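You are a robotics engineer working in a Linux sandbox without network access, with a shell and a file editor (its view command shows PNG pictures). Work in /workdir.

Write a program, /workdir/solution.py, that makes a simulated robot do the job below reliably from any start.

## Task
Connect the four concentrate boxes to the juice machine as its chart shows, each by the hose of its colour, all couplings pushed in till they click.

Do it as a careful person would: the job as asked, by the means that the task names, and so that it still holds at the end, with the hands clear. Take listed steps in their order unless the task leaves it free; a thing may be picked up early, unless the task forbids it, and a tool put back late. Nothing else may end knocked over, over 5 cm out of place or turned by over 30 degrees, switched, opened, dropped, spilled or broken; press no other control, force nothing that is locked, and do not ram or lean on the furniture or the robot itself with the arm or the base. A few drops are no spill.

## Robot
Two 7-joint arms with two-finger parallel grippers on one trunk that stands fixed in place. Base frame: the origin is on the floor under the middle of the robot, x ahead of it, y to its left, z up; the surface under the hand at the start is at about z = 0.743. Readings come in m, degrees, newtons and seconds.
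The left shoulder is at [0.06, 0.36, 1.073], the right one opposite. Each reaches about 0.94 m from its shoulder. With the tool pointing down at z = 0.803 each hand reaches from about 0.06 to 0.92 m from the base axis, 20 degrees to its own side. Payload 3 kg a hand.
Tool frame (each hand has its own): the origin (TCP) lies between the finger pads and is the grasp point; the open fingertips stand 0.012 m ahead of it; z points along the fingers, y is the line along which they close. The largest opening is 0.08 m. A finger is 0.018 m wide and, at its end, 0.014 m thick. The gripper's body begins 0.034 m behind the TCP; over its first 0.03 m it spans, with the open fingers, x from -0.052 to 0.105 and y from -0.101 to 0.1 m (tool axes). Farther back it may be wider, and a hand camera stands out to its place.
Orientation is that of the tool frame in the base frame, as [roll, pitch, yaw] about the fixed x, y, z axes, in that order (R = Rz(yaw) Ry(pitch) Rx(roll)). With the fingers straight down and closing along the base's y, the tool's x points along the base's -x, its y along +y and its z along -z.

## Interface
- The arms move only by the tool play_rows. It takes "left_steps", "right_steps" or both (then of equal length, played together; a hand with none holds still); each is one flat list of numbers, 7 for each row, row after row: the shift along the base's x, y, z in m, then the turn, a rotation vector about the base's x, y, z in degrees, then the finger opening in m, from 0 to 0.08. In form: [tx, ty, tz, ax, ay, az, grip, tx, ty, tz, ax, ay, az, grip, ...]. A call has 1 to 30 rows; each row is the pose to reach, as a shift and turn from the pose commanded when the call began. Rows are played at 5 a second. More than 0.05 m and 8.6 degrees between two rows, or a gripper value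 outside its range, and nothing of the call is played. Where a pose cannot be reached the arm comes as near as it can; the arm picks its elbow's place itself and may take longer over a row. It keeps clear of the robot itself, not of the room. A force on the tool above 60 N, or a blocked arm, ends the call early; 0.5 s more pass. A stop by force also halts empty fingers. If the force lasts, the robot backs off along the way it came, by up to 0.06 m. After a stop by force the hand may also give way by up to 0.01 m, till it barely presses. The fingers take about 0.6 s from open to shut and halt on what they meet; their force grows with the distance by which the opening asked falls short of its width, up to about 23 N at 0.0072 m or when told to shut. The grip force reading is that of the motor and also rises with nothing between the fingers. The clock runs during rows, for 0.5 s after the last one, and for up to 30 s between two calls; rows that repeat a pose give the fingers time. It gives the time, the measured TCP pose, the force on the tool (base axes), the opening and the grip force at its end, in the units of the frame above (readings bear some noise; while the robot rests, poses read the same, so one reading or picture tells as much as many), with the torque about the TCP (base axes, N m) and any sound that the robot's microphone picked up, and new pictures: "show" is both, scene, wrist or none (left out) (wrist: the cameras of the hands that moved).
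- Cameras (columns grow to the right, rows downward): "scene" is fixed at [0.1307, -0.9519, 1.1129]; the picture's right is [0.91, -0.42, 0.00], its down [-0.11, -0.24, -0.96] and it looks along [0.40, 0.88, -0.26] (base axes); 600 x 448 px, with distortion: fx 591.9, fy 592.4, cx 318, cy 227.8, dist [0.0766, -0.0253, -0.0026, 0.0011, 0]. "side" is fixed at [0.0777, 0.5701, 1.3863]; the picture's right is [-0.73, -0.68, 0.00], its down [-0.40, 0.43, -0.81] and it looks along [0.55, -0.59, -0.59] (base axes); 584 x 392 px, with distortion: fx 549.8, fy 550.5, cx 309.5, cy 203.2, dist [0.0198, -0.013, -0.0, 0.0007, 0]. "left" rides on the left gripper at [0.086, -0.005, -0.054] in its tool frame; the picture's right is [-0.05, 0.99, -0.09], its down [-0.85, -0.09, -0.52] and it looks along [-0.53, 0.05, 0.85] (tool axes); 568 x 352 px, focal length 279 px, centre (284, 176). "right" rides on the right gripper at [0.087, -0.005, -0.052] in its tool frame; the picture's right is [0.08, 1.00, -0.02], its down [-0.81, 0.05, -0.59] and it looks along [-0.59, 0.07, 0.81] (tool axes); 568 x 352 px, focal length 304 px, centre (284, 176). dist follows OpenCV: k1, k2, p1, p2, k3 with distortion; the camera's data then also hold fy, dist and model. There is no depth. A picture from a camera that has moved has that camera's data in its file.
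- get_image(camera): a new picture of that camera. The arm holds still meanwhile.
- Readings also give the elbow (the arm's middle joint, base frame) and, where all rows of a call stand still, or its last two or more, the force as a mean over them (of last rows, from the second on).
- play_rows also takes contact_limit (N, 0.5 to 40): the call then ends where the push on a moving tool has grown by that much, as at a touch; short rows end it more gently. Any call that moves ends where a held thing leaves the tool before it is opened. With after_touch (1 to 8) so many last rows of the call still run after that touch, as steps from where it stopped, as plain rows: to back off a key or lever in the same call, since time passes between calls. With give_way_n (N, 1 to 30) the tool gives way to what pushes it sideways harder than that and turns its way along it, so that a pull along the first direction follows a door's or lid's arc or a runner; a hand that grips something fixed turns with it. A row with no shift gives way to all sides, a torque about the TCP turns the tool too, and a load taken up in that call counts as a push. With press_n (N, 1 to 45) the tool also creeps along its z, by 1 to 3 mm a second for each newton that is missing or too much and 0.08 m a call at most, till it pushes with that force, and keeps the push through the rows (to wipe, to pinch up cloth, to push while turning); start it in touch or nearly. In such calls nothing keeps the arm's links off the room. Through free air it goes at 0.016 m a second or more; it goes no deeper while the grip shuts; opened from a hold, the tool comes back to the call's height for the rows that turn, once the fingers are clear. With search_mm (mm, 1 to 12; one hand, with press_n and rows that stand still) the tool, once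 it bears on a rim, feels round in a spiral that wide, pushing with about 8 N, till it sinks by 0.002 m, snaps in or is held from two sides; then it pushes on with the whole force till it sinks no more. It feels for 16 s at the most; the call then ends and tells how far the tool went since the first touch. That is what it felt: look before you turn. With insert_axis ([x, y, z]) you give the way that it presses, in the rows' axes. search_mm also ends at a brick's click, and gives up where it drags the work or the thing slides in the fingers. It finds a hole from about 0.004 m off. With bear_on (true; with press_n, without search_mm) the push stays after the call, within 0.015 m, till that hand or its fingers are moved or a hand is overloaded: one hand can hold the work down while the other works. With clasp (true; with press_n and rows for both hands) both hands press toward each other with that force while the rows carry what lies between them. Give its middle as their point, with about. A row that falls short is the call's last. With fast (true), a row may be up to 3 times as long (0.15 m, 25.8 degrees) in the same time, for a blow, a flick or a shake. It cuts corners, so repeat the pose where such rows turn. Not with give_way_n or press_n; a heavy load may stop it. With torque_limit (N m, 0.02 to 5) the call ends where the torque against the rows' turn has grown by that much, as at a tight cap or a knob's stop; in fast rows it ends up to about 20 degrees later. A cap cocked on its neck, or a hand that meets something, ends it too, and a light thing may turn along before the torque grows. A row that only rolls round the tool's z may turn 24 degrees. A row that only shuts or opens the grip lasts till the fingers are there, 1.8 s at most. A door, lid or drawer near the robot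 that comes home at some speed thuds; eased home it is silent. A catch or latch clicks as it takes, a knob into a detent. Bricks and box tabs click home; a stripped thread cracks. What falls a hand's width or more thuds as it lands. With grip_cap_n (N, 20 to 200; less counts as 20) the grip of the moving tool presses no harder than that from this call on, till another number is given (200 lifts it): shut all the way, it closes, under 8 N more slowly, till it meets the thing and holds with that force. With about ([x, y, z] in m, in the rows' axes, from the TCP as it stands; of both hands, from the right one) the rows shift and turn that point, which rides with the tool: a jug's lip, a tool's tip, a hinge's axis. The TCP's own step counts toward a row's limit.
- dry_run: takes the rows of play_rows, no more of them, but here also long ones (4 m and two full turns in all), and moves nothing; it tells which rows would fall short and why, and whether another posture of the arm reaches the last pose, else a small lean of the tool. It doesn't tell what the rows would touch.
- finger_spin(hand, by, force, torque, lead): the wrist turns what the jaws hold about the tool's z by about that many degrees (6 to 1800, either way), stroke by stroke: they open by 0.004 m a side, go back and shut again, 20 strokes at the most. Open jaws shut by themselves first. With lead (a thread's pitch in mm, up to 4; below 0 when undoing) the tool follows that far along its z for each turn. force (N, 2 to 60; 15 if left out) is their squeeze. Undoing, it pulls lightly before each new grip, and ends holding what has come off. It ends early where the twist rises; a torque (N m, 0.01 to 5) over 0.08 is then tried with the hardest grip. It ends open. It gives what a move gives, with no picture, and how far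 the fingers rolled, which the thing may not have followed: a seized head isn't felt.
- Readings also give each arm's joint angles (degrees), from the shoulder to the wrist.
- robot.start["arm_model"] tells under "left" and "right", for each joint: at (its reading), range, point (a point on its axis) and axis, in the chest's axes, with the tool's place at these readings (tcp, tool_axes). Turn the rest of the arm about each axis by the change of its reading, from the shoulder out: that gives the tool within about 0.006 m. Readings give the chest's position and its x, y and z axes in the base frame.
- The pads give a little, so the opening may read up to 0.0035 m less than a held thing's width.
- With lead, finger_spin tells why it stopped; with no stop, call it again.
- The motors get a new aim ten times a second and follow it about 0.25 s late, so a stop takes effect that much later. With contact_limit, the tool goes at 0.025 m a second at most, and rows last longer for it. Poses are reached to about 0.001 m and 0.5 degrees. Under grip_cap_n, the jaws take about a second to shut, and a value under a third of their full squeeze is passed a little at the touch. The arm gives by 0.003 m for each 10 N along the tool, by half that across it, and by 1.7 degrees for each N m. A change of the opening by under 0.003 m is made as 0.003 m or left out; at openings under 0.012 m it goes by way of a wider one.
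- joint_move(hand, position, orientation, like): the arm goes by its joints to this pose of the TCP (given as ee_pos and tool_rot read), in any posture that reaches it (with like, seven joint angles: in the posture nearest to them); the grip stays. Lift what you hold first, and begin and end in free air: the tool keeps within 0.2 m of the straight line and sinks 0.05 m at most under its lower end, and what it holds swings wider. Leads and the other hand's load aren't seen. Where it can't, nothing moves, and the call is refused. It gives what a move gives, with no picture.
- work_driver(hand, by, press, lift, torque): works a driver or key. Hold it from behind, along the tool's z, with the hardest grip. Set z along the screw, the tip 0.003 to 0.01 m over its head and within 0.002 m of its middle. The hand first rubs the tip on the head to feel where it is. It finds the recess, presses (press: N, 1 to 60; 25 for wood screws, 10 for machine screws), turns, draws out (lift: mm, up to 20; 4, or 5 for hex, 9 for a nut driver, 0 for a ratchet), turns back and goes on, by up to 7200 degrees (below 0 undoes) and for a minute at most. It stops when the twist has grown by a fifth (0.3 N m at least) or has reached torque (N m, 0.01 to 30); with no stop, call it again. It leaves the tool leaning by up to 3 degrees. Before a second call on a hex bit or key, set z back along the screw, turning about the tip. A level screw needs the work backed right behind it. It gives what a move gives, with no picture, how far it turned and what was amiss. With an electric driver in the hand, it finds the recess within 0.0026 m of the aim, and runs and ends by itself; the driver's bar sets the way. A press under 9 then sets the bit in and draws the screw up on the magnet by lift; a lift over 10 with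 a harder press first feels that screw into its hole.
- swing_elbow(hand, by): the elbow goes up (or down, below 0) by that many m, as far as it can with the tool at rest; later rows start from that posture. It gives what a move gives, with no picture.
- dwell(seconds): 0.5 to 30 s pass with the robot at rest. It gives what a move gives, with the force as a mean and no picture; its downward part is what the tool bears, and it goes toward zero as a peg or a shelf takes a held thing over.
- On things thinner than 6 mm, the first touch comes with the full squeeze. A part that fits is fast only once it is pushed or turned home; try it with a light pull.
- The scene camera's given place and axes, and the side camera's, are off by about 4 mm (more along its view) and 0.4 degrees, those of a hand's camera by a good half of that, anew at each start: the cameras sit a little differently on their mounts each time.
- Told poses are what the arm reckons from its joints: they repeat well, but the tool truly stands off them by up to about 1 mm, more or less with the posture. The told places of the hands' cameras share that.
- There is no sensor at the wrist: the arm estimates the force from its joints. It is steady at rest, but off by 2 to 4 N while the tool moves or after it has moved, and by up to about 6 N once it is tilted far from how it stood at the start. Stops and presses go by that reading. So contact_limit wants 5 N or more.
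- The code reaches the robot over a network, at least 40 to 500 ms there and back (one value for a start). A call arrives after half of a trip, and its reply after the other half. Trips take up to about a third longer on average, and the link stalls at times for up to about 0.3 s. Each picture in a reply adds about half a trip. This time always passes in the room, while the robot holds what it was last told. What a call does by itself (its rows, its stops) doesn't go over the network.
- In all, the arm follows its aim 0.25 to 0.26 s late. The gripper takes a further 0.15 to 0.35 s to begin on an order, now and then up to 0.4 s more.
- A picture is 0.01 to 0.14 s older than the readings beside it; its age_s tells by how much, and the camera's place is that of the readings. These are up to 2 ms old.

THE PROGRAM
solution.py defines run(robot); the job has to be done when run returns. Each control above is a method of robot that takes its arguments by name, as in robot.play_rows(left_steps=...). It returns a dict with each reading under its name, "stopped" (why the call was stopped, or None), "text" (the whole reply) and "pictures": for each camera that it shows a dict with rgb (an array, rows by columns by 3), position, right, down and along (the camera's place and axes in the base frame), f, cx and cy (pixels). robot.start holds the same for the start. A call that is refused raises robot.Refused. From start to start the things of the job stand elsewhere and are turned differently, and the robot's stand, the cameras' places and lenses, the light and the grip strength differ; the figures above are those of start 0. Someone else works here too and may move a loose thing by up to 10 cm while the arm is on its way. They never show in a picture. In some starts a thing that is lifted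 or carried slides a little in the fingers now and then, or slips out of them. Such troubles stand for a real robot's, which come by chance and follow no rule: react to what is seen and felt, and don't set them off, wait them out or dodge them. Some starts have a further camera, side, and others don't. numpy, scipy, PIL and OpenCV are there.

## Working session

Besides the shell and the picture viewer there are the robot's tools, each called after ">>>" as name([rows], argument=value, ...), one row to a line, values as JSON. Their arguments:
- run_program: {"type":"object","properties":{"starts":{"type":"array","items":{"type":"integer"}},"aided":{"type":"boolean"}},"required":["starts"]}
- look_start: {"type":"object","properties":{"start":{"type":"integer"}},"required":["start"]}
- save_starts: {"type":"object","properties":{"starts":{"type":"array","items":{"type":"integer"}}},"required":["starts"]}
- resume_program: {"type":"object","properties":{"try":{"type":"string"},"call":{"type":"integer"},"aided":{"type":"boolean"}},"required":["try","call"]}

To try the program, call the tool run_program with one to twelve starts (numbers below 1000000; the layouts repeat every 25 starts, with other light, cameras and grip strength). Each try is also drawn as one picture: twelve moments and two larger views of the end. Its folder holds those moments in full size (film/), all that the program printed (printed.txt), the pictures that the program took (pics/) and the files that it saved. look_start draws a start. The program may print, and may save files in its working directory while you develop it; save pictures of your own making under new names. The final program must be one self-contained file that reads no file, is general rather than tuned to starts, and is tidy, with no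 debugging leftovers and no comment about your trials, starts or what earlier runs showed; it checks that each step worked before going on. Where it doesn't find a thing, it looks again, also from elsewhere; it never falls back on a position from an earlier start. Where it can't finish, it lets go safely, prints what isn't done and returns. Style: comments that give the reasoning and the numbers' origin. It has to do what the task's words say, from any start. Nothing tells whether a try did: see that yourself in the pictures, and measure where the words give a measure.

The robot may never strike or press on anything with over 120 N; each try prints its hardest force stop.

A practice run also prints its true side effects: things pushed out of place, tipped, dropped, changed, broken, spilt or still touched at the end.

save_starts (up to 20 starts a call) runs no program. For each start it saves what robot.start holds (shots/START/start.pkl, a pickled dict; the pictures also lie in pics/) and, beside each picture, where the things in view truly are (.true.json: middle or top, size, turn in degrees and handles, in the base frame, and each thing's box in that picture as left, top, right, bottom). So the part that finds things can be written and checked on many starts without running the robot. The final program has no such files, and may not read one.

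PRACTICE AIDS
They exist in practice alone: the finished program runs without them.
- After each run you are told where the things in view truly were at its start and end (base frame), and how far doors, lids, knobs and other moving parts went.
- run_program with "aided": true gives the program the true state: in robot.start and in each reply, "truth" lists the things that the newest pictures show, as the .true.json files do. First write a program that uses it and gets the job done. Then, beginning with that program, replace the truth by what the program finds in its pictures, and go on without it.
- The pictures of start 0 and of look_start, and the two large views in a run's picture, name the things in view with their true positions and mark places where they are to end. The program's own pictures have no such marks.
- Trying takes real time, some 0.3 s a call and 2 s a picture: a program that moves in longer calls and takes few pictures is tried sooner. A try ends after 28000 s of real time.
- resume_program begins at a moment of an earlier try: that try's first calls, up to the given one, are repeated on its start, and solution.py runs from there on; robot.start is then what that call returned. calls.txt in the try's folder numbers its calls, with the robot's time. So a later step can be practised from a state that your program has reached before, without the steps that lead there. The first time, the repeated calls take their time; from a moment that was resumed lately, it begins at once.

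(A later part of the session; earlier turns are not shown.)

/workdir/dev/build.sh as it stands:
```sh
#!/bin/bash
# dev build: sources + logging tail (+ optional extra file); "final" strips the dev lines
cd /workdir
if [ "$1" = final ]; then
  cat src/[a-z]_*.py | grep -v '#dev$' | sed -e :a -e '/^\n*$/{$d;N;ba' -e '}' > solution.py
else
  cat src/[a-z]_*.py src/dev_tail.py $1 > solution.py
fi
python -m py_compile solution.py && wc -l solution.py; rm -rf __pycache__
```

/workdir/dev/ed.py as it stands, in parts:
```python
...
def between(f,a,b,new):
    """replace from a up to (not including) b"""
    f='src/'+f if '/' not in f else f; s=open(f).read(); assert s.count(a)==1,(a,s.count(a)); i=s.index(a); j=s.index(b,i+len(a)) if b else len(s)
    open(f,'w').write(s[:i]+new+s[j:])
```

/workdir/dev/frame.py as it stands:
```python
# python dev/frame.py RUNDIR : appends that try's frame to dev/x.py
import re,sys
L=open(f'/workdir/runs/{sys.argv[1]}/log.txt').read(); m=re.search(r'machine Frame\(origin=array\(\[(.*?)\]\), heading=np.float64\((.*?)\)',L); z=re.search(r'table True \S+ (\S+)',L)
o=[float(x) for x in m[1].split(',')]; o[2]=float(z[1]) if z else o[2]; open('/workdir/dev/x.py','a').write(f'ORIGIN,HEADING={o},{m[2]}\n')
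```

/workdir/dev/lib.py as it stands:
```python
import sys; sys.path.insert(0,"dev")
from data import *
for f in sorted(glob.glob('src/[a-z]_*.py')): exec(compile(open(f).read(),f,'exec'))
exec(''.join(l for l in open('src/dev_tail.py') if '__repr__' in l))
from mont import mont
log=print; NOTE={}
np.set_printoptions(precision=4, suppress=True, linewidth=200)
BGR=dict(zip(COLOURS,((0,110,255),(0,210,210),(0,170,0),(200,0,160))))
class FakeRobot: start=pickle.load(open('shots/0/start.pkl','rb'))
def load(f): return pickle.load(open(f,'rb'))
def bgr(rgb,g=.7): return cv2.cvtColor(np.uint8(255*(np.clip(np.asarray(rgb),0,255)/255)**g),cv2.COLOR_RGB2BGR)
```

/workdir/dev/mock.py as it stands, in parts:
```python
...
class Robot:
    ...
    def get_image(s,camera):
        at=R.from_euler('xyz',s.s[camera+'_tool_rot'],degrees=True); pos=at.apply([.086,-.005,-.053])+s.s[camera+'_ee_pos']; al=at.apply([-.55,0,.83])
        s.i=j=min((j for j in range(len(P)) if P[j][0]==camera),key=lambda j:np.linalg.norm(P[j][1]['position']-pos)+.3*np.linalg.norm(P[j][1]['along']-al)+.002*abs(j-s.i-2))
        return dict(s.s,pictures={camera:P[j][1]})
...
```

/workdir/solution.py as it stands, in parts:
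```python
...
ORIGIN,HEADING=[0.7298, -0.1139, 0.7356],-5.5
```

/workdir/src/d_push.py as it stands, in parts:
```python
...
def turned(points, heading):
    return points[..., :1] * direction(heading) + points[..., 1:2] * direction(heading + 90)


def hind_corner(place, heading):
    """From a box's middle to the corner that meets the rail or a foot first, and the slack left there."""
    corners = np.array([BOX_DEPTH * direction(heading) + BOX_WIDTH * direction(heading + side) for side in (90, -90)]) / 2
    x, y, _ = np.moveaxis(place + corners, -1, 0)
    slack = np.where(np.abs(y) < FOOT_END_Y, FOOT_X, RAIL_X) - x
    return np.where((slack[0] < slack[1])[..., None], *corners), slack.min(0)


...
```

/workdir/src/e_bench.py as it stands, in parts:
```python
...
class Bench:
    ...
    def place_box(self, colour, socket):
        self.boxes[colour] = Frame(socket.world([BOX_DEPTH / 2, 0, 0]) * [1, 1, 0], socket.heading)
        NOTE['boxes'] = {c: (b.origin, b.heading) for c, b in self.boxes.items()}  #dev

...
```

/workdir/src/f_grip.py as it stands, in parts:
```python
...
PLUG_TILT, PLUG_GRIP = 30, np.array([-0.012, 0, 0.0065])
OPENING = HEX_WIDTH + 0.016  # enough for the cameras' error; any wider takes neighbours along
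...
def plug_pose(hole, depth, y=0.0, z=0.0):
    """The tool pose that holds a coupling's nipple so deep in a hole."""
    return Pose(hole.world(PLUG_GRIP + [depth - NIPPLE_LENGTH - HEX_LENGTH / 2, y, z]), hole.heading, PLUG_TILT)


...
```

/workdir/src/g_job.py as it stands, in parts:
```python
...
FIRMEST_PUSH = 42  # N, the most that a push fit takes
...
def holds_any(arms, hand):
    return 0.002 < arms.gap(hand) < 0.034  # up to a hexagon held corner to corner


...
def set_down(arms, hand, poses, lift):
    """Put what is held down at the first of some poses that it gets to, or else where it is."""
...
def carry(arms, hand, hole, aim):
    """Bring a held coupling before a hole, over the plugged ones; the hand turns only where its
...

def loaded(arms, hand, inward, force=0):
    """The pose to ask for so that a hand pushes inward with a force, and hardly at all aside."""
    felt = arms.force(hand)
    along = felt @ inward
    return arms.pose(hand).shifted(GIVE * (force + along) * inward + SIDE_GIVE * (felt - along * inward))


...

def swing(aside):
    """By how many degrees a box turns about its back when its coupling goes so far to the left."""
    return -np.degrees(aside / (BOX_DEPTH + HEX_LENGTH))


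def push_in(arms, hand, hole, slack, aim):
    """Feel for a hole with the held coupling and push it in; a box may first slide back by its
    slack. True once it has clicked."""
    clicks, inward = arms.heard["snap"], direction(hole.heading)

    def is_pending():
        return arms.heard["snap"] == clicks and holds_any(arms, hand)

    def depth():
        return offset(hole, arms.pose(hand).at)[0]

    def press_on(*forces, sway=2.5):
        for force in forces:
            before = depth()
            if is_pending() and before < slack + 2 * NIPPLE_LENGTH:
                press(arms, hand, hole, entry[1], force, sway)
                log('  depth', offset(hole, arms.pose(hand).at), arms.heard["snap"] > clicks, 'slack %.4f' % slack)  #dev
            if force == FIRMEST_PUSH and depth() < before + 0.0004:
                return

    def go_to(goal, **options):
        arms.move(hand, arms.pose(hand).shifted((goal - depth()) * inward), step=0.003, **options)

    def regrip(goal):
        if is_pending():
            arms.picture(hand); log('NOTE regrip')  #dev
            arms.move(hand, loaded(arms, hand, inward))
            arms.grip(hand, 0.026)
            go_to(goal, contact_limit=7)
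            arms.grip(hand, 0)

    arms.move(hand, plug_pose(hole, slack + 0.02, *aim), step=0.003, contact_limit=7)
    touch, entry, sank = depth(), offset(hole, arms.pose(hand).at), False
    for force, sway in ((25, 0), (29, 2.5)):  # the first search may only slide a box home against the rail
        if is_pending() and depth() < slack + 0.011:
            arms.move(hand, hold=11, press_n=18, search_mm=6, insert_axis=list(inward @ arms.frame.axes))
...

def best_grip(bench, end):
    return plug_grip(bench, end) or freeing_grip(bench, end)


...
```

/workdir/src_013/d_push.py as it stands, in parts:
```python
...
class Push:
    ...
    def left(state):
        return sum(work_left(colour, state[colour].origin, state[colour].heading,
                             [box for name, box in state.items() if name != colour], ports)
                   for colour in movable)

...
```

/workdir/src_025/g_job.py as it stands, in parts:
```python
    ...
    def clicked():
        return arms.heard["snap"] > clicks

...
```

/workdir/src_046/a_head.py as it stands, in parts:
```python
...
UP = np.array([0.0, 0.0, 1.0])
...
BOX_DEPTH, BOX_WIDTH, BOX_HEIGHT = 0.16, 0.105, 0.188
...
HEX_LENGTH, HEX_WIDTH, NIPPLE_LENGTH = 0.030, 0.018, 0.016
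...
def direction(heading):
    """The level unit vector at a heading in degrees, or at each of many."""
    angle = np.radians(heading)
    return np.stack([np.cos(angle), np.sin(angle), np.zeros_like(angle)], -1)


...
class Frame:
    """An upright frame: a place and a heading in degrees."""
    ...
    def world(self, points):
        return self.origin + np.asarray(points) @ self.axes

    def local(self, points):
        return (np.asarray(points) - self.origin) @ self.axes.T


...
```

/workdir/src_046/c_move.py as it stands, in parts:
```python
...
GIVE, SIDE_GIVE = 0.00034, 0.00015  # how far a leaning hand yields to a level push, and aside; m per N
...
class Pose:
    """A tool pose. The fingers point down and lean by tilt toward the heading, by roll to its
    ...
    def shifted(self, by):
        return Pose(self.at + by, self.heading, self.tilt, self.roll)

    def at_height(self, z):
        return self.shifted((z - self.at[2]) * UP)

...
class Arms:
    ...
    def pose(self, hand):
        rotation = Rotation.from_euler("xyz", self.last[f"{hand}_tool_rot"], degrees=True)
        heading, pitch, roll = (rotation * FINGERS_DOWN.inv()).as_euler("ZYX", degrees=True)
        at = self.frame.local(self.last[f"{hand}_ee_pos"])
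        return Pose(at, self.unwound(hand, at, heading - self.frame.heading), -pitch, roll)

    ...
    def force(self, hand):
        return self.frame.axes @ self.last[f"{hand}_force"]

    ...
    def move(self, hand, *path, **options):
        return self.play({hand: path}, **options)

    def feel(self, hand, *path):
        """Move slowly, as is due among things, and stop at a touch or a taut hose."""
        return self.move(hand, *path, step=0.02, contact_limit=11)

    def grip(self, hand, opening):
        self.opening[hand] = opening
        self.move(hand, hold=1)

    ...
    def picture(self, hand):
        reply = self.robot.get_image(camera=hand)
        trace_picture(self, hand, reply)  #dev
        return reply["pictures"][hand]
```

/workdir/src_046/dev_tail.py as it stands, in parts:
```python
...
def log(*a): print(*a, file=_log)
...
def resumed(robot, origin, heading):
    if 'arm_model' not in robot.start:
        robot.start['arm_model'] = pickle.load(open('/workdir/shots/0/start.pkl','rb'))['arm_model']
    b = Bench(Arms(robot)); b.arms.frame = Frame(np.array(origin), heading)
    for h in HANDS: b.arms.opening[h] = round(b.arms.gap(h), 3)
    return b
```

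View /workdir/runs/058_start701/mine.png

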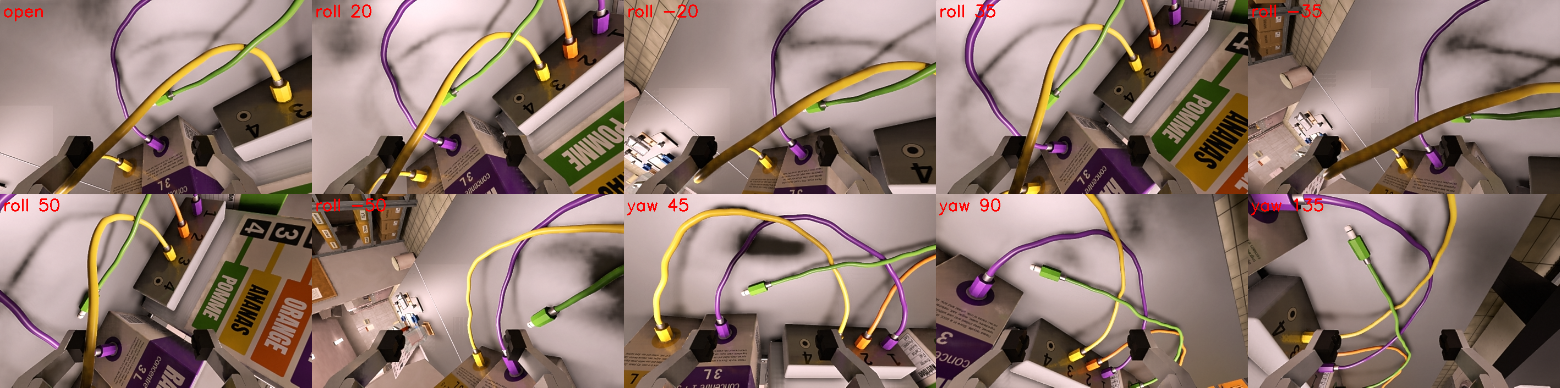

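```bash
cd /workdir && cat runs/058_start701/printed.txt
```

```text
open [array([-0.138, -0.185,  0.099])] [-1.0566 -0.5036  0.1   ] 0.0 [-15.4, 11.9, 25.4, 136.1, -9.0, 33.6, 64.1]
roll 20 [array([-0.14 , -0.186,  0.091])] [-1.4739 -0.3428 -0.8   ] 20.10000000000001 [-30.3, 11.4, 41.0, 146.0, 22.6, 9.2, 33.7]
roll -20 [array([-0.134, -0.183,  0.104])] [-0.9703 -1.3994  0.4   ] -20.099999999999998 [-6.2, 19.0, 20.2, 122.0, -18.4, 59.6, 72.8]
roll 35 [array([-0.14 , -0.183,  0.084])] [-1.6118  0.0457  0.6   ] 35.00000000000001 [-60.6, 29.8, 73.0, 148.3, 44.7, -9.5, 3.2]
roll -35 [array([-0.13 , -0.178,  0.107])] [ 1.367  -1.6767 -0.8   ] -34.999999999999986 [3.3, 26.3, 13.9, 110.5, -21.0, 77.6, 75.1]
roll 50 [array([-0.138, -0.18 ,  0.079])] [-1.2402 -1.7268  1.7   ] 50.09999999999999 [-73.0, 65.7, 82.3, 149.7, 45.0, -29.3, -22.2]
roll -50 [array([-0.155, -0.182,  0.029])] [-0.4785 -0.247  -1.1   ] -50.09999999999999 [9.7, 35.5, 10.1, 98.1, -23.4, 95.2, 75.4]
yaw 45 [array([-0.155, -0.182,  0.029])] [-1.5447 -0.6511 -0.8   ] 0.10000000000000074 [-10.7, 11.3, 20.6, 136.4, -7.2, 33.0, 17.1]
yaw 90 [array([-0.155, -0.182,  0.029])] [-3.2465 -0.7144  1.1   ] -0.19999999999999393 [-15.4, 11.8, 25.5, 136.1, -9.7, 33.6, -25.7]
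yaw 135 [array([-0.155, -0.182,  0.029])] [ 0.362 -1.673 -0.2  ] 0.09999999999999377 [-24.2, 13.3, 33.8, 135.8, -13.4, 34.0, -68.4]
```

```bash
cd /workdir && cat > dev/x.py <<'E'
def run(robot):
    b = resumed(robot, ORIGIN, HEADING); arms = b.arms; ims=[]
    robot.get_image(camera='right')
    def look(tag):
        z=[arms.frame.local(t['centre']).round(3) for t in arms.last['truth'] if t['name']=='yellow hose']
        print(tag,z, arms.force('right')); return z[0][2]<.045
    p=arms.pose('right').shifted([-.04,0,-.07]); arms.opening['right']=.08
    arms.move('right', p, step=.02); look('open')
    for yaw in (20,-20,40,-40,60,-60,80,-80,100,120,140,160,180):
        arms.move('right', Pose(p.at,p.heading+yaw,0,0), step=.02)
        if look('yaw %d'%yaw): return
E
python dev/frame.py 052_start701; dev/build.sh dev/x.py
```

```text
1625 solution.py
```

>>> resume_program(try="052_start701", call=425, aided=true)

```text
start 701: the program ran to its end; ended at 1563 s after 4 calls; force stops 0; side effects: none; picture: runs/059_start701/film.png
truly, at the start (base frame, m): orange hose middle [0.636, -0.13, 0.739]; orange coupling middle [0.62, 0.156, 0.744], turned 164.0 degrees; orange coupling middle [0.626, -0.416, 0.744], turned 119.0 degrees; green hose middle [0.491, -0.177, 0.742]; green coupling middle [0.451, 0.102, 0.744], turned 177.0 degrees; green coupling middle [0.442, -0.452, 0.744], turned -27.0 degrees; purple hose middle [0.645, -0.128, 0.742]; purple coupling middle [0.551, 0.127, 0.744], turned 6.0 degrees; purple coupling middle [0.579, -0.376, 0.744], turned -138.0 degrees; yellow hose middle [0.529, -0.069, 0.739]; yellow coupling middle [0.521, 0.213, 0.744], turned -23.0 degrees; yellow coupling middle [0.456, -0.34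, 0.744], turned 136.0 degrees; apple concentrate box middle [0.773, 0.094, 0.83], turned -80.0 degrees; orange concentrate box middle [0.785, 0.311, 0.83], turned -55.0 degrees; grape concentrate box middle [0.751, -0.346, 0.83], turned -96.0 degrees; pineapple concentrate box middle [0.72, -0.512, 0.83], turned -57.0 degrees
truly, at the end (base frame, m): orange hose middle [0.598, 0.076, 0.756]; orange coupling middle [0.739, 0.233, 0.784], turned 53.0 degrees; orange coupling middle [0.712, -0.085, 0.784], turned -170.0 degrees; green hose middle [0.58, -0.032, 0.758]; green coupling middle [0.726, 0.116, 0.784], turned 144.0 degrees; green coupling middle [0.616, -0.29, 0.744], turned 19.0 degrees; purple hose middle [0.564, -0.184, 0.758]; purple coupling middle [0.717, -0.027, 0.784], turned -95.0 degrees; purple coupling middle [0.663, -0.35, 0.784], turned -165.0 degrees; yellow hose middle [0.558, -0.279, 0.766]; yellow coupling middle [0.706, -0.142, 0.785], turned 85.0 degrees; yellow coupling middle [0.671, -0.452, 0.785], turned 78.0 degrees; grape concentrate box middle [0.756, -0.35, 0.83], turned -90.0 degrees; pineapple concentrate box middle [0.763, -0.468, 0.83], turned -100.0 degrees
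open [array([-0.142, -0.185,  0.093])] [ 0.1821 -1.8913  1.1   ]
yaw 20 [array([-0.136, -0.188,  0.091])] [-0.8288 -0.783   0.9   ]
yaw -20 [array([-0.155, -0.182,  0.029])] [-1.9812 -0.2912 -0.7   ]
```

```bash
cd /workdir && cat runs/059_start701/printed.txt
```

```text
open [array([-0.142, -0.185,  0.093])] [ 0.1821 -1.8913  1.1   ]
yaw 20 [array([-0.136, -0.188,  0.091])] [-0.8288 -0.783   0.9   ]
yaw -20 [array([-0.155, -0.182,  0.029])] [-1.9812 -0.2912 -0.7   ]
```

```bash
cd /workdir && dev/build.sh >/dev/null; dev/sum.sh 052_start824 | tail -1 | sed 's/unseen {[a-z\/, ]*}/U/g'; S=.0031 python dev/top.py 052_start701 4 13 5; cp view/a.png view/b.png;  S=.0031 python dev/top.py 052_start824 7 21 5; python -c "
import cv2,numpy as np
cv2.imwrite('view/a.png',np.vstack([cv2.imread('view/b.png'),cv2.imread('view/a.png')]))"
```

```text
Po Py Pg Py Po Pp Po | c83 pb Rfree | c97 ob Lrake | c109 gb R - - OVER124! + | c136 gm L - + | c156 pb R - - - - OVER173! + | c184 pm Rfree | c199 pm R - - - - - + | c224 ob L - - + | c250 om Rfree | c265 om Lfree TAKE! | c280 om Rfree | c294 om Rfree | c309 om Lfree | c324 om Lfree | c338 om Lfree | c353 yb Rfree | c367 yb Rfree | c382 yb R elbow reach393! - - - OVER399! + | c410 ym Lfree | c424 ym Rfree | c439 ym Lfree | c453 ym Lfree U | c469 gb Lfree TAKE! Pg | c495 ym Lfree | c509 ym R - - - + | c531 om Lfree | c545 om L - - +
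```

View /workdir/view/a.png

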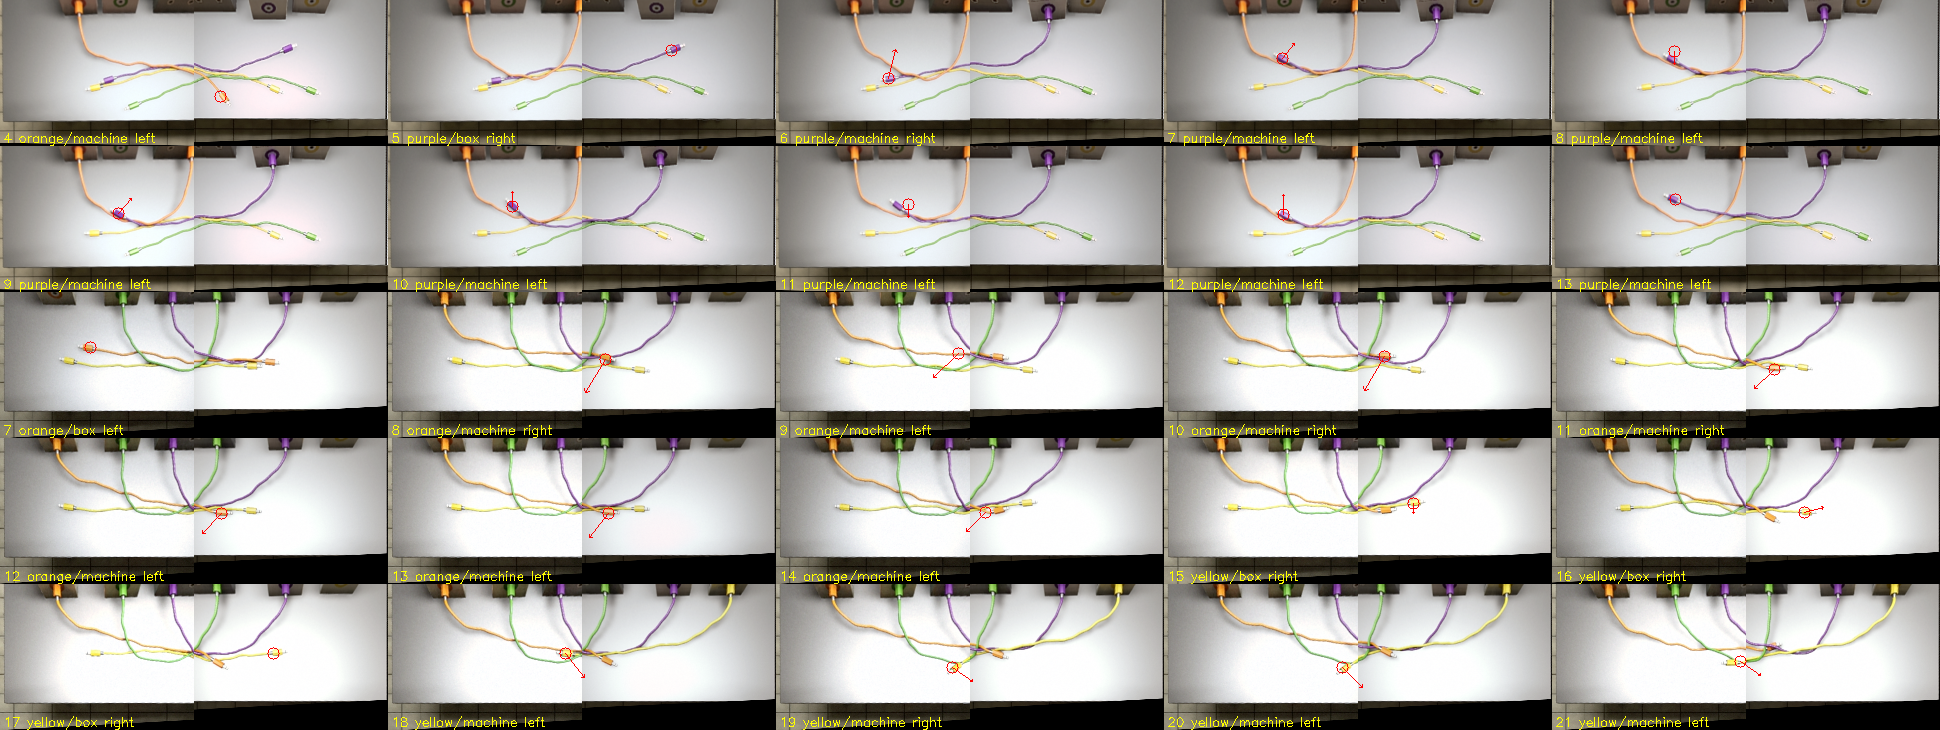

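```bash
cd /workdir && cat src/d_push.py; grep -E "^(plan|boxes)" runs/052_start803/log.txt | head -30 | cut -c1-150
```

```text
# ------------------------------------------------------------------- planning pushes on boxes
# A box slides at 8 to 17 N and a coupling takes 15 to 40 N to click, so each box has to stand
# square against the rail. It is too wide to grip; the shut fingertips push it there.

# Tilt and height of the pushing tool: low, or else with the gripper's body above the boxes and
# only the fingers beside them. Any but the lowest push could tip a box over its long edge.
PUSH_STYLES = ((42, 0.08), (42, 0.11), (25, 0.178), (8, 0.172), (-34, 0.184))
# The hand is always turned off the face's normal, so that one finger touches, with its corner. That
# holds by friction up to a slant of about 30 degrees; two fingers flat on a face chatter and skid.
PUSH_SKEWS, PUSH_SLANTS = (-60, -35, -18, 18, 35, 60), (-28, -15, 0, 15, 28)
PUSH_STEP, RUN_UP = 0.005, 3  # a push starts so many steps, twice the cameras' error, off the box
FRICTION_RADIUS = 0.095  # a box bears on its corners
LONGEST_SPAN = 0.465  # from port to socket; the hose is 0.52 m long and needs two bends


@dataclass
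class Push:
    colour: str
    hand: str
    opening: float
    touch: np.ndarray
    path: list  # of tool poses, a step apart
    result: Frame
    effort: float


def slot_limits(port):
    """Between which y a box is in reach of its hose and has at least 2 cm of rail behind it."""
    outmost = RAIL_END_Y + BOX_WIDTH / 2 - 0.02
    return np.clip(PORT_Y[port] + np.array([-1, 1]) * LONGEST_SPAN, -outmost, outmost)


def dot(a, b):
    return (a * b).sum(-1)


def cross(a, b):
    return a[..., 0] * b[..., 1] - a[..., 1] * b[..., 0]


def turned(points, heading):
    return points[..., :1] * direction(heading) + points[..., 1:2] * direction(heading + 90)


def hind_corner(place, heading):
    """From a box's middle to the corner that meets the rail or a foot first, and the slack left there."""
    corners = np.array([BOX_DEPTH * direction(heading) + BOX_WIDTH * direction(heading + side) for side in (90, -90)]) / 2
    x, y, _ = np.moveaxis(place + corners, -1, 0)
    slack = np.where(np.abs(y) < FOOT_END_Y, FOOT_X, RAIL_X) - x
    return np.where((slack[0] < slack[1])[..., None], *corners), slack.min(0)


def is_backed(place, heading, turn=2, play=0.005):
    """Whether a box stands square against the rail or a foot."""
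    return (np.abs(heading) < turn) & (hind_corner(place, heading)[1] < play)


def held_back(shift, spin, corner, facing, touching):
    """What a wall that faces some way leaves of a box's motion: it holds the corner that touches it
    still, or lets it slip with a friction of 0.7 (35 degrees)."""
    lever, normal = np.cross(UP, corner) / FRICTION_RADIUS, direction(facing)
    speed = shift + np.cross(UP, corner) * spin[:, None]
    holding = lever * (dot(lever, speed) / (1 + dot(lever, lever)))[:, None] - speed
    way = direction(facing + np.clip(wrap(heading_of(holding) - facing), -35, 35))
    size = -dot(speed, normal) / (dot(way, normal) + dot(lever, normal) * dot(lever, way))
    reaction = way * (np.maximum(size, 0) * touching)[:, None]
    return shift + reaction, spin + cross(corner, reaction) / FRICTION_RADIUS ** 2


def slide(box, contacts, forces):
    """Places and headings, step by step, of a box that is pushed slowly at each of some points in
    some direction (both in its own frame), and the share of the push that still moves it. It moves
    along the sum of the forces and turns by their torque over the square of the friction radius."""
    place, heading = np.tile(box.origin, (len(forces), 1)), np.full(len(forces), float(box.heading))
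    track, outward = [(place, heading, np.ones(len(forces)))], np.copysign(90, box.origin[1])
    for _ in range(44):
        shift, arm = direction(heading + forces), turned(contacts, heading)
        spin = cross(arm, shift) / FRICTION_RADIUS ** 2
        # The inner rear corner may meet the machine's side.
        inner = (BOX_DEPTH * direction(heading) + BOX_WIDTH * direction(heading - outward)) / 2
        on_side = gap(rectangle(place + inner, 0, 0, 0, 0), [CABINET]) < 0.002
        shift, spin = held_back(shift, spin, inner, outward, on_side)
        # With the hind corner past the rail's end, that end meets the box's back, or nothing does.
        corner, slack = hind_corner(place, heading)
        past = np.maximum(0, np.abs((place + corner)[:, 1]) - RAIL_END_Y + 0.012) * np.sign(place[:, 1])
        missed = past * heading > 0
        inset = (past * ~missed)[:, None] * direction(heading + 90)
        shift, spin = held_back(shift, spin, corner - inset, 180, (slack + inset[:, 0] < 0) & ~missed)
        ease = np.hypot(np.linalg.norm(shift, axis=1), spin * FRICTION_RADIUS)
        # A box wedges between both, and hooks behind the rail's end unless that corner comes forward.
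        ease *= ~(on_side & (dot(shift + np.cross(UP, inner) * spin[:, None], direction(outward)) < -0.1))
        ease *= ~(missed & (slack < 0.007) & (shift[:, 0] - corner[:, 1] * spin > -0.3))
        scale = PUSH_STEP / np.maximum(np.linalg.norm(shift + np.cross(UP, arm) * spin[:, None], axis=1), 0.4)
        place, heading = place + shift * scale[:, None], heading + np.degrees(spin * scale)
        track.append((place, heading, ease))
    return map(np.array, zip(*track))


def work_left(colour, place, heading, others, ports):
    """About how many pushes a box still needs."""
    def slot(place, heading):  # pushed on its front, it slides to the rail and turns about its corner
        corner, slack = hind_corner(place, heading)
        return (place + corner)[..., 1] + slack * np.sin(np.radians(heading)) + cross(corner, direction(heading))

    y = slot(place, heading)
    allowed = np.clip(np.copysign(np.maximum(np.abs(y), CABINET[4] + BOX_WIDTH / 2), y), *slot_limits(ports[colour]))
    astray = np.abs(y - allowed)
    done = is_backed(place, heading) & (astray < 0.005)
    for other in others:  # a box that still has to turn needs more room
        astray += np.maximum(0, BOX_WIDTH + np.abs(heading) / 3000 - np.abs(allowed - slot(other.origin, other.heading)))
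    # Beyond 30 degrees a push on its front may no longer right it, and it takes several short pulls.
    return np.where(done, 0, 1.5 + np.abs(heading) / 30 + np.maximum(0, np.abs(heading) - 30) / 8 + astray / 0.03)


def good_pushes(arms, colour, boxes, ports, tried):
    """The most promising pushes on one box that keep box and hand clear of everything else."""
    faces, contacts, slants = [], [], []
    for face, share, slant in itertools.product((0, 90, -90, 180), (-1, -0.5, 0, 0.5, 1), PUSH_SLANTS):
        depth, width = (BOX_DEPTH, BOX_WIDTH) if face % 180 == 0 else (BOX_WIDTH, BOX_DEPTH)
        contacts.append(turned(np.array([-depth / 2, share * (width / 2 - 0.018)]), face))
        faces.append(face)
        slants.append(slant)
    faces, contacts, slants = np.array(faces), np.array(contacts), np.array(slants)
    place, heading, ease = slide(boxes[colour], contacts, faces + slants)
    others = [box for name, box in boxes.items() if name != colour]
    obstacles = [box_outline(box.origin, box.heading) for box in others] + [CABINET]
    # Where there is no other way, a box may nudge its neighbour aside or glance off the machine.
    overlap = np.maximum.accumulate(np.maximum(0, 0.002 - gap(box_outline(place, heading), obstacles + [PORT_BLOCK])))
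    # A slanted push would slip then.
    free = (ease > 0.5) & (overlap < np.where(np.abs(slants) > 20, 0.003, 0.035)) & (np.abs(heading) < 85)
    free &= (np.abs(place[..., 1]) < np.maximum(EDGE_Y - 0.065, np.abs(place[0, :, 1]) + 0.001))
    free &= place[..., 0] > np.minimum(-0.015, place[0, :, 0] - 0.015)  # the hoses lie further forward
    touch, facing = place + turned(contacts, heading), heading + faces
    # Where a wall takes part of the push, the finger has to lead by the arm's give, or it slips.
    touch += 0.012 * np.maximum.accumulate(ramp(ease, 1, 0))[..., None] * direction(facing)
    travel = PUSH_STEP * np.arange(len(place))[:, None]
    # A push across a box could tip it over unless it is low, or short and off centre, where it turns it.
    across, nudge = np.abs(np.sin(np.radians(faces + slants))), (np.abs(contacts[:, 0]) > 0.02) & (travel < 0.052)
    toil = np.maximum.accumulate(ramp(ease, 0.65, 0.5))
    left = work_left(colour, place, heading, others, ports)
    hand = "left" if boxes[colour].origin[1] > 0 else "right"
    options = []
    for (tilt, height), skew in itertools.product(PUSH_STYLES, PUSH_SKEWS):
        aim, opening = facing + skew, 0.04 if height < OVER_BOXES else 0.004  # spread out past the lug
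        at = touch - fingertip_lead(abs(tilt)) * direction(aim) + height * UP
        at += np.sign(skew) * (opening / 2 + 0.012) * direction(aim + 90)
        everything = obstacles + [box_outline(place, heading)] + [PORT_BLOCK] * (height < 0.1)
        if height < OVER_BOXES:
            clear = (hand_room(at, aim, tilt, everything) > 0.005) & (at[..., 0] < RAIL_X)
        else:
            clear = gap(rectangle(at, aim, -0.03 - tilt / 2500, 0.012, 0.02), obstacles) > 0.006
            clear &= tilt < 15 or gap(camera_outline(at, aim, tilt), everything) > 0  # leaning lowers it
        clear &= (hand_room(at, aim, tilt, [CABINET]) > 0.012) & ((height * across < 0.085) | nudge)
        possible = np.logical_and.accumulate(free & clear & (arms.access(hand, at, aim, tilt) > 0))
        effort = 0.6 + 2 * travel + (slants / 42) ** 4 + abs(skew) / 300 + 5 * height + overlap / 0.025
        effort += toil * (1 + (slants / 15) ** 2) + 0.5 * (height > 0.1) * across
        # A box that turns less than foreseen mustn't come to lie flat on the fingers.
        effort += ramp(np.sign(skew) * (heading[0] - heading), abs(skew) - 15, abs(skew))
        effort += ramp(np.abs(place[..., 1]), RAIL_END_Y - 0.02, RAIL_END_Y + 0.04)
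        for push in tried:  # if it could be made again, it has come to nothing
            effort += np.linalg.norm(touch[0] - push.touch, axis=1) < 0.012
            effort += np.linalg.norm(at[0] - push.path[RUN_UP].at, axis=1) < 0.012
        # Pushes shorter than the cameras' error might not touch at all.
        total = np.where(possible & ((travel > 0.012) | (left == 0)), left + effort, np.inf)
        options += [(total[end, k], k, end, at, aim, tilt, opening, effort[end, k])
                    for k, end in enumerate(total.argmin(0)) if np.isfinite(total[end, k])]
    pushes = {}
    for _, k, end, at, aim, tilt, opening, effort in sorted(options, key=lambda option: option[0]):
        # One push for each face and sense of turning keeps the choice varied.
        kind = (faces[k], np.round((heading[end, k] - heading[0, k]) / 15), np.round(place[end, k, 1] / 0.025))
        if kind not in pushes and len(pushes) < 16:
            path = [Pose(at[i, k], aim[i, k], tilt) for i in range(end + 1)]
            path[:0] = [path[0].shifted(i * PUSH_STEP * direction(facing[0, k])) for i in range(-RUN_UP, 0)]
            pushes[kind] = Push(colour, hand, opening, touch[0, k], path, Frame(place[end, k], heading[end, k]), effort)
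    return pushes.values()


def fingertip_lead(tilt):
    """How far the fingertips' front edge stands ahead of the TCP."""
    return 0.012 * np.sin(np.radians(tilt)) + 0.009 * np.cos(np.radians(tilt))


def plan_pushes(arms, boxes, movable, ports, tried):
    """A short series of pushes that backs the movable boxes, or gets nearest to it: a best-first search."""
    def plan(pushes, state):
        left = sum(work_left(colour, state[colour].origin, state[colour].heading,
                             [box for name, box in state.items() if name != colour], ports)
                   for colour in movable)
        return 1.2 * left + sum(push.effort for push in pushes), left, pushes, state

    def cell(state):
        return tuple(np.round([[*state[colour].origin / 0.02, state[colour].heading / 10] for colour in movable]).flat)

    queue, visited = [plan([], boxes)], {}
    while queue and len(visited) < 80:
        queue.sort(key=lambda entry: entry[0])
        _, left, pushes, state = queue.pop(0)
        if left == 0:
            return pushes
        if cell(state) not in visited:
            visited[cell(state)] = (left + len(pushes) / 5 if pushes else np.inf, pushes)
            queue += [plan(pushes + [push], {**state, colour: push.result})
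                      for colour in movable for push in good_pushes(arms, colour, state, ports, tried)]
    return min(visited.values(), key=lambda entry: entry[0])[1]


boxes 0.89 h83 0.083 0.387 -4 | 0.94 h129 0.044 0.238 1 | 0.94 h336 0.040 -0.218 3 | 0.89 h107 0.024 -0.434 2
plan green z8* n10 > 0.074 0.239 1
plan yellow z8* n15 > 0.077 -0.419 1 ; purple z11* n8 > 0.059 -0.217 1
boxes 0.91 h83 0.083 0.387 -4 | 0.92 h135 0.081 0.237 2 | 0.93 h335 0.040 -0.218 3 | 0.88 h107 0.070 -0.424 3
plan purple z11* n8 > 0.059 -0.217 1
boxes 0.90 h83 0.083 0.387 -4 | 0.92 h135 0.081 0.237 2 | 0.94 h334 0.049 -0.219 2 | 0.89 h107 0.070 -0.424 3
plan purple z8* n6 > 0.057 -0.219 0
boxes 0.90 h83 0.083 0.387 -4 | 0.92 h135 0.080 0.237 2 | 0.93 h335 0.049 -0.219 2 | 0.88 h105 0.070 -0.424 3
plan purple z8* n6 > 0.058 -0.216 1
boxes 0.90 h83 0.083 0.387 -4 | 0.93 h135 0.081 0.237 2 | 0.94 h334 0.050 -0.219 2 | 0.89 h107 0.071 -0.425 3
plan purple z8* n6 > 0.059 -0.214 2
boxes 0.91 h83 0.083 0.387 -4 | 0.93 h135 0.081 0.237 2 | 0.94 h334 0.050 -0.220 2 | 0.89 h107 0.071 -0.425 3
plan purple z11* n5 > 0.055 -0.219 2
boxes 0.91 h83 0.083 0.387 -4 | 0.93 h135 0.081 0.237 2 | 0.94 h334 0.050 -0.219 2 | 0.88 h105 0.070 -0.425 3
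plan purple z8* n5 > 0.054 -0.218 1
boxes 0.90 h83 0.084 0.387 -4 | 0.93 h135 0.081 0.237 2 | 0.94 h334 0.050 -0.219 2 | 0.88 h107 0.071 -0.425 3
plan purple z17 n7 > 0.053 -0.208 -1
boxes 0.91 h83 0.083 0.387 -4 | 0.93 h135 0.080 0.237 2 | 0.93 h334 0.048 -0.215 -1 | 0.89 h107 0.072 -0.426 3
plan purple z11* n5 > 0.052 -0.215 -2
boxes 0.90 h83 0.083 0.387 -4 | 0.93 h134 0.081 0.236 2 | 0.93 h334 0.047 -0.214 -1 | 0.89 h107 0.070 -0.425 3
plan purple z17 n5 > 0.052 -0.214 -2
boxes 0.91 h83 0.083 0.387 -4 | 0.92 h135 0.081 0.237 2 | 0.94 h333 0.048 -0.214 -1 | 0.89 h107 0.071 -0.425 3
```

```bash
cd /workdir && cp -r src src_052 && cat dev/ed.py && python - <<'E'
import sys; sys.path.insert(0,'dev')
from ed import *
G='src/g_job.py'
between(G,'def loaded(arms','def best_grip', '''def swing(aside):
    """By how many degrees a box turns about its back when its coupling goes so far to the left."""
    return -np.degrees(aside / (BOX_DEPTH + HEX_LENGTH))


class Insertion:
    """One try at getting a held coupling into a hole; the hand may hold it higher than usual."""

    def __init__(self, arms, hand, hole, raised):
        self.arms, self.hand, self.hole, self.raised = arms, hand, hole, raised
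        self.inward, self.clicks = direction(hole.heading), arms.heard["snap"]
        self.entry = None  # the offset at which the hole was found

    def has_clicked(self):
        return self.arms.heard["snap"] > self.clicks

    def is_pending(self):
        return not self.has_clicked() and holds_any(self.arms, self.hand)

    def offset(self, pose=None):
        """How deep in the hole, how far to its left and how far over it the hand puts the nipple."""
        at = (pose or self.arms.pose(self.hand)).at
        return self.hole.local(at) - self.hole.local(plug_pose(self.hole, 0).at)

    def depth(self):
        return self.offset()[0]

    def loaded(self, force):
        """The pose to ask for so that the hand pushes inward with a force, and hardly at all aside."""
        felt = self.arms.force(self.hand)
        along = felt @ self.inward
        return self.arms.pose(self.hand).shifted(
            GIVE * (force + along) * self.inward + SIDE_GIVE * (felt - along * self.inward))

    def advance(self, by, **options):
        self.arms.move(self.hand, self.arms.pose(self.hand).shifted(by * self.inward), step=0.003, **options)

    def press(self, force, sway):
        """Press on for a moment, swaying the coupling about its nipple by some degrees so that it
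        doesn't bind. The force is set by the arm's give, so the hand can't run on when the coupling
        yields; it ends at 12 N, which the last 3 mm of the way take off. False after a force stop."""
        path, line = [], self.entry[1]
        for phase in np.linspace(0, 2 * np.pi, 14 if sway else 8)[1:]:
            push = 12 + (force - 12) * min(1, 1.5 * np.sin(phase / 2))
            x, y, z = self.offset(self.loaded(push))
            # Giving way any further would tilt the coupling or let its box swing about a rear corner.
            pose = plug_pose(self.hole, x, np.clip(y, line - 0.002, line + 0.002),
                             np.clip(z, self.raised / 2 - 0.003, self.raised + 0.001))
            pose.heading += swing(y) + sway * np.sin(2 * phase)
            pose.tilt += push / 40 + sway * np.sin(phase)  # the wrist gives by a degree or two
            path.append(pose)
        nipple = 0.033 * self.inward - (PLUG_GRIP[2] + self.raised) * UP
        through = self.arms.move(self.hand, *path, about=list(nipple @ self.arms.frame.axes))
        log('  depth', self.offset(), self.has_clicked(), 'slack %.4f' % self.raised)  #dev
        return through

    def press_on(self, forces, deepest):
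        """Press with rising forces, and with the last of them again for as long as that gains 0.4 mm.
        A force stop means that the gripper has met the box."""
        for force in forces + forces[-1:] * 2:
            before = self.depth()
            if not (self.is_pending() and before < deepest and self.press(force, 2.5)):
                return
            if force == forces[-1] and self.depth() < before + 0.0004:
                return

    def find_hole(self, aim, slack):
        """Feel for the hole; a box may first slide back by its slack. True if the nipple seems to be in."""
        arms, hand = self.arms, self.hand
        arms.move(hand, plug_pose(self.hole, slack + 0.02, *aim), step=0.003, contact_limit=7)
        touch, self.entry, sank = self.depth(), self.offset(), False
        for force, sway in ((25, 0), (29, 2.5)):  # the first search may only slide a box against the rail
            if self.is_pending() and self.depth() < slack + 0.011:
                arms.move(hand, hold=11, press_n=18, search_mm=6, insert_axis=list(self.inward @ arms.frame.axes))
                log('  depth', self.offset(), self.has_clicked(), 'slack %.4f' % slack)  #dev
                self.entry, sank = self.offset(), sank or "sank" in str(arms.last["stopped"])
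            if self.is_pending() and self.depth() < slack + 2 * NIPPLE_LENGTH:
                self.press(force, sway)
        # The face may be 7 mm from where it was seen, so any less depth proves nothing.
        return sank or self.depth() > min(touch + 0.005, 0.009)

    def loosen(self):
        self.arms.move(self.hand, self.loaded(0))
        self.arms.grip(self.hand, HEX_WIDTH + 0.008)

    def push_from_behind(self, slack):
        """Take the ferrule and push on the hexagon's shoulder, where the fingers can't slip and the
        gripper is well off the box. Then take the hexagon again."""
        arms, hand = self.arms, self.hand
        arms.picture(hand); log('NOTE regrip')  #dev
        self.loosen()
        self.raised = 0.0
        arms.feel(hand, plug_pose(self.hole, self.entry[0] - 0.026, self.offset()[1]))
        arms.grip(hand, HEX_WIDTH - 0.006)
        self.advance(0.025, contact_limit=7)
        arms.grip(hand, 0)
        arms.picture(hand)  #dev
        self.press_on([33, 38, FIRMEST_PUSH, FIRMEST_PUSH + 5], slack + NIPPLE_LENGTH)
        if holds_any(arms, hand):
            self.loosen()
            self.advance(0.013, contact_limit=7)
            arms.grip(hand, 0)

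    def push_in(self, aim, slack):
        """True once the coupling has clicked; otherwise it is drawn out again."""
        if self.find_hole(aim, slack):
            self.press_on([33, 36, 39], slack + 1.5 * NIPPLE_LENGTH)
            if self.is_pending():
                self.push_from_behind(slack)
        if not self.has_clicked():
            self.arms.picture(self.hand)  #dev
            self.arms.move(self.hand, self.loaded(0))
            self.advance(-0.015 - self.depth())
        return self.has_clicked()

    def stays_in(self, rock):
        """Try the coupling with a light pull. Rocking it from side to side meanwhile walks its box
        about 2 mm off the rail, so that it isn't left jammed against it."""
        arms, pops, pulled = self.arms, self.arms.heard["pop"], self.loaded(-5)
        arms.move(self.hand, pulled)
        for aside in (0.012, -0.009, 0) if rock else ():
            at = pulled.at + turned(np.array([-0.0015, aside]), self.hole.heading)
            arms.move(self.hand, Pose(at, pulled.heading + 0.7 * swing(aside), pulled.tilt),
                      step=0.003, contact_limit=25)
        return arms.heard["pop"] == pops


def put_aside(bench, end, grip):
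    """Put down an end that didn't go in, along the table and a little outward: that draws its hose
    straight, where the way back could shove it over the edge."""
    y, side = bench.arms.pose(grip.hand).at[1], bench.side(end)
    span = abs(y - bench.hole(end.other).origin[1]) * (end.other in bench.plugged)
    at = np.array([-0.17, y + side * np.clip(0.4 - span, 0, 0.08), PLUG_HEIGHT])
    poses = [Pose(at, 85 * side, PLUG_TILT), Pose(at, 60 * side, PLUG_TILT), grip.pose.at_height(PLUG_HEIGHT)]
    set_down(bench.arms, grip.hand, poses, 0.085)


def plug(bench, end, grip):
    """Plug a held end in and let go, or else put it down: a search in vain leaves it askew in the fingers."""
    arms, hand, hole, box = bench.arms, grip.hand, bench.hole(end), bench.boxes[end.colour]
    slack = max(hind_corner(box.origin, box.heading)[1], 0) if end.goal == "box" else 0.0
    half_in = end in bench.half_in
    insertion = Insertion(arms, hand, hole, 0.0 if half_in else max(arms.pose(hand).at[2] - PLUG_HEIGHT, 0))
    aim = np.add(next(bench.aims[end]), (0, insertion.raised))
    if insertion.raised > .002: log('NOTE raised%d' % (1000 * insertion.raised))  #dev
    bench.clicked.discard(end)
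    if not ((half_in or carry(arms, hand, hole, aim)) and insertion.push_in(aim, slack)):
        log('plug', end, 'NONE')  #dev
        put_aside(bench, end, grip)
        return False
    log('plug', end, 'CLICK')  #dev
    x, y, _ = insertion.offset()
    if end.goal == "box":
        bench.place_box(end.colour, Frame(hole.world([min(x - NIPPLE_LENGTH, slack), y, 0]), hole.heading))
    else:
        bench.port_error += 0.7 * y  # the nipple's play makes a single reading a little unsure
    if insertion.stays_in(rock=end.goal == "box" and not half_in):
        bench.clicked.add(end)
    else: log('NOTE popped')  #dev
    arms.grip(hand, OPENING)
    # Where the fingers have slid forward, the gripper touches the face: it backs off before it rises.
    arms.feel(hand, arms.pose(hand).shifted(0.03 * UP - 0.04 * direction(hole.heading)))
    return end in bench.clicked


''')
E
sed -n '/def put_aside/,/^def next_move/p' src/g_job.py | tail -12
```

```text
def sub(f,*pairs):
    f='src/'+f if '/' not in f else f
    s=open(f).read()
    for a,b in zip(pairs[::2],pairs[1::2]):
        assert s.count(a)==1,(f,a,s.count(a)); s=s.replace(a,b)
    open(f,'w').write(s)
def between(f,a,b,new):
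    """replace from a up to (not including) b"""
    f='src/'+f if '/' not in f else f; s=open(f).read(); assert s.count(a)==1,(a,s.count(a)); i=s.index(a); j=s.index(b,i+len(a)) if b else len(s)
    open(f,'w').write(s[:i]+new+s[j:])
    else: log('NOTE popped')  #dev
    arms.grip(hand, OPENING)
    # Where the fingers have slid forward, the gripper touches the face: it backs off before it rises.
    arms.feel(hand, arms.pose(hand).shifted(0.03 * UP - 0.04 * direction(hole.heading)))
    return end in bench.clicked


def best_grip(bench, end):
    return plug_grip(bench, end) or freeing_grip(bench, end)


def next_move(bench):
```

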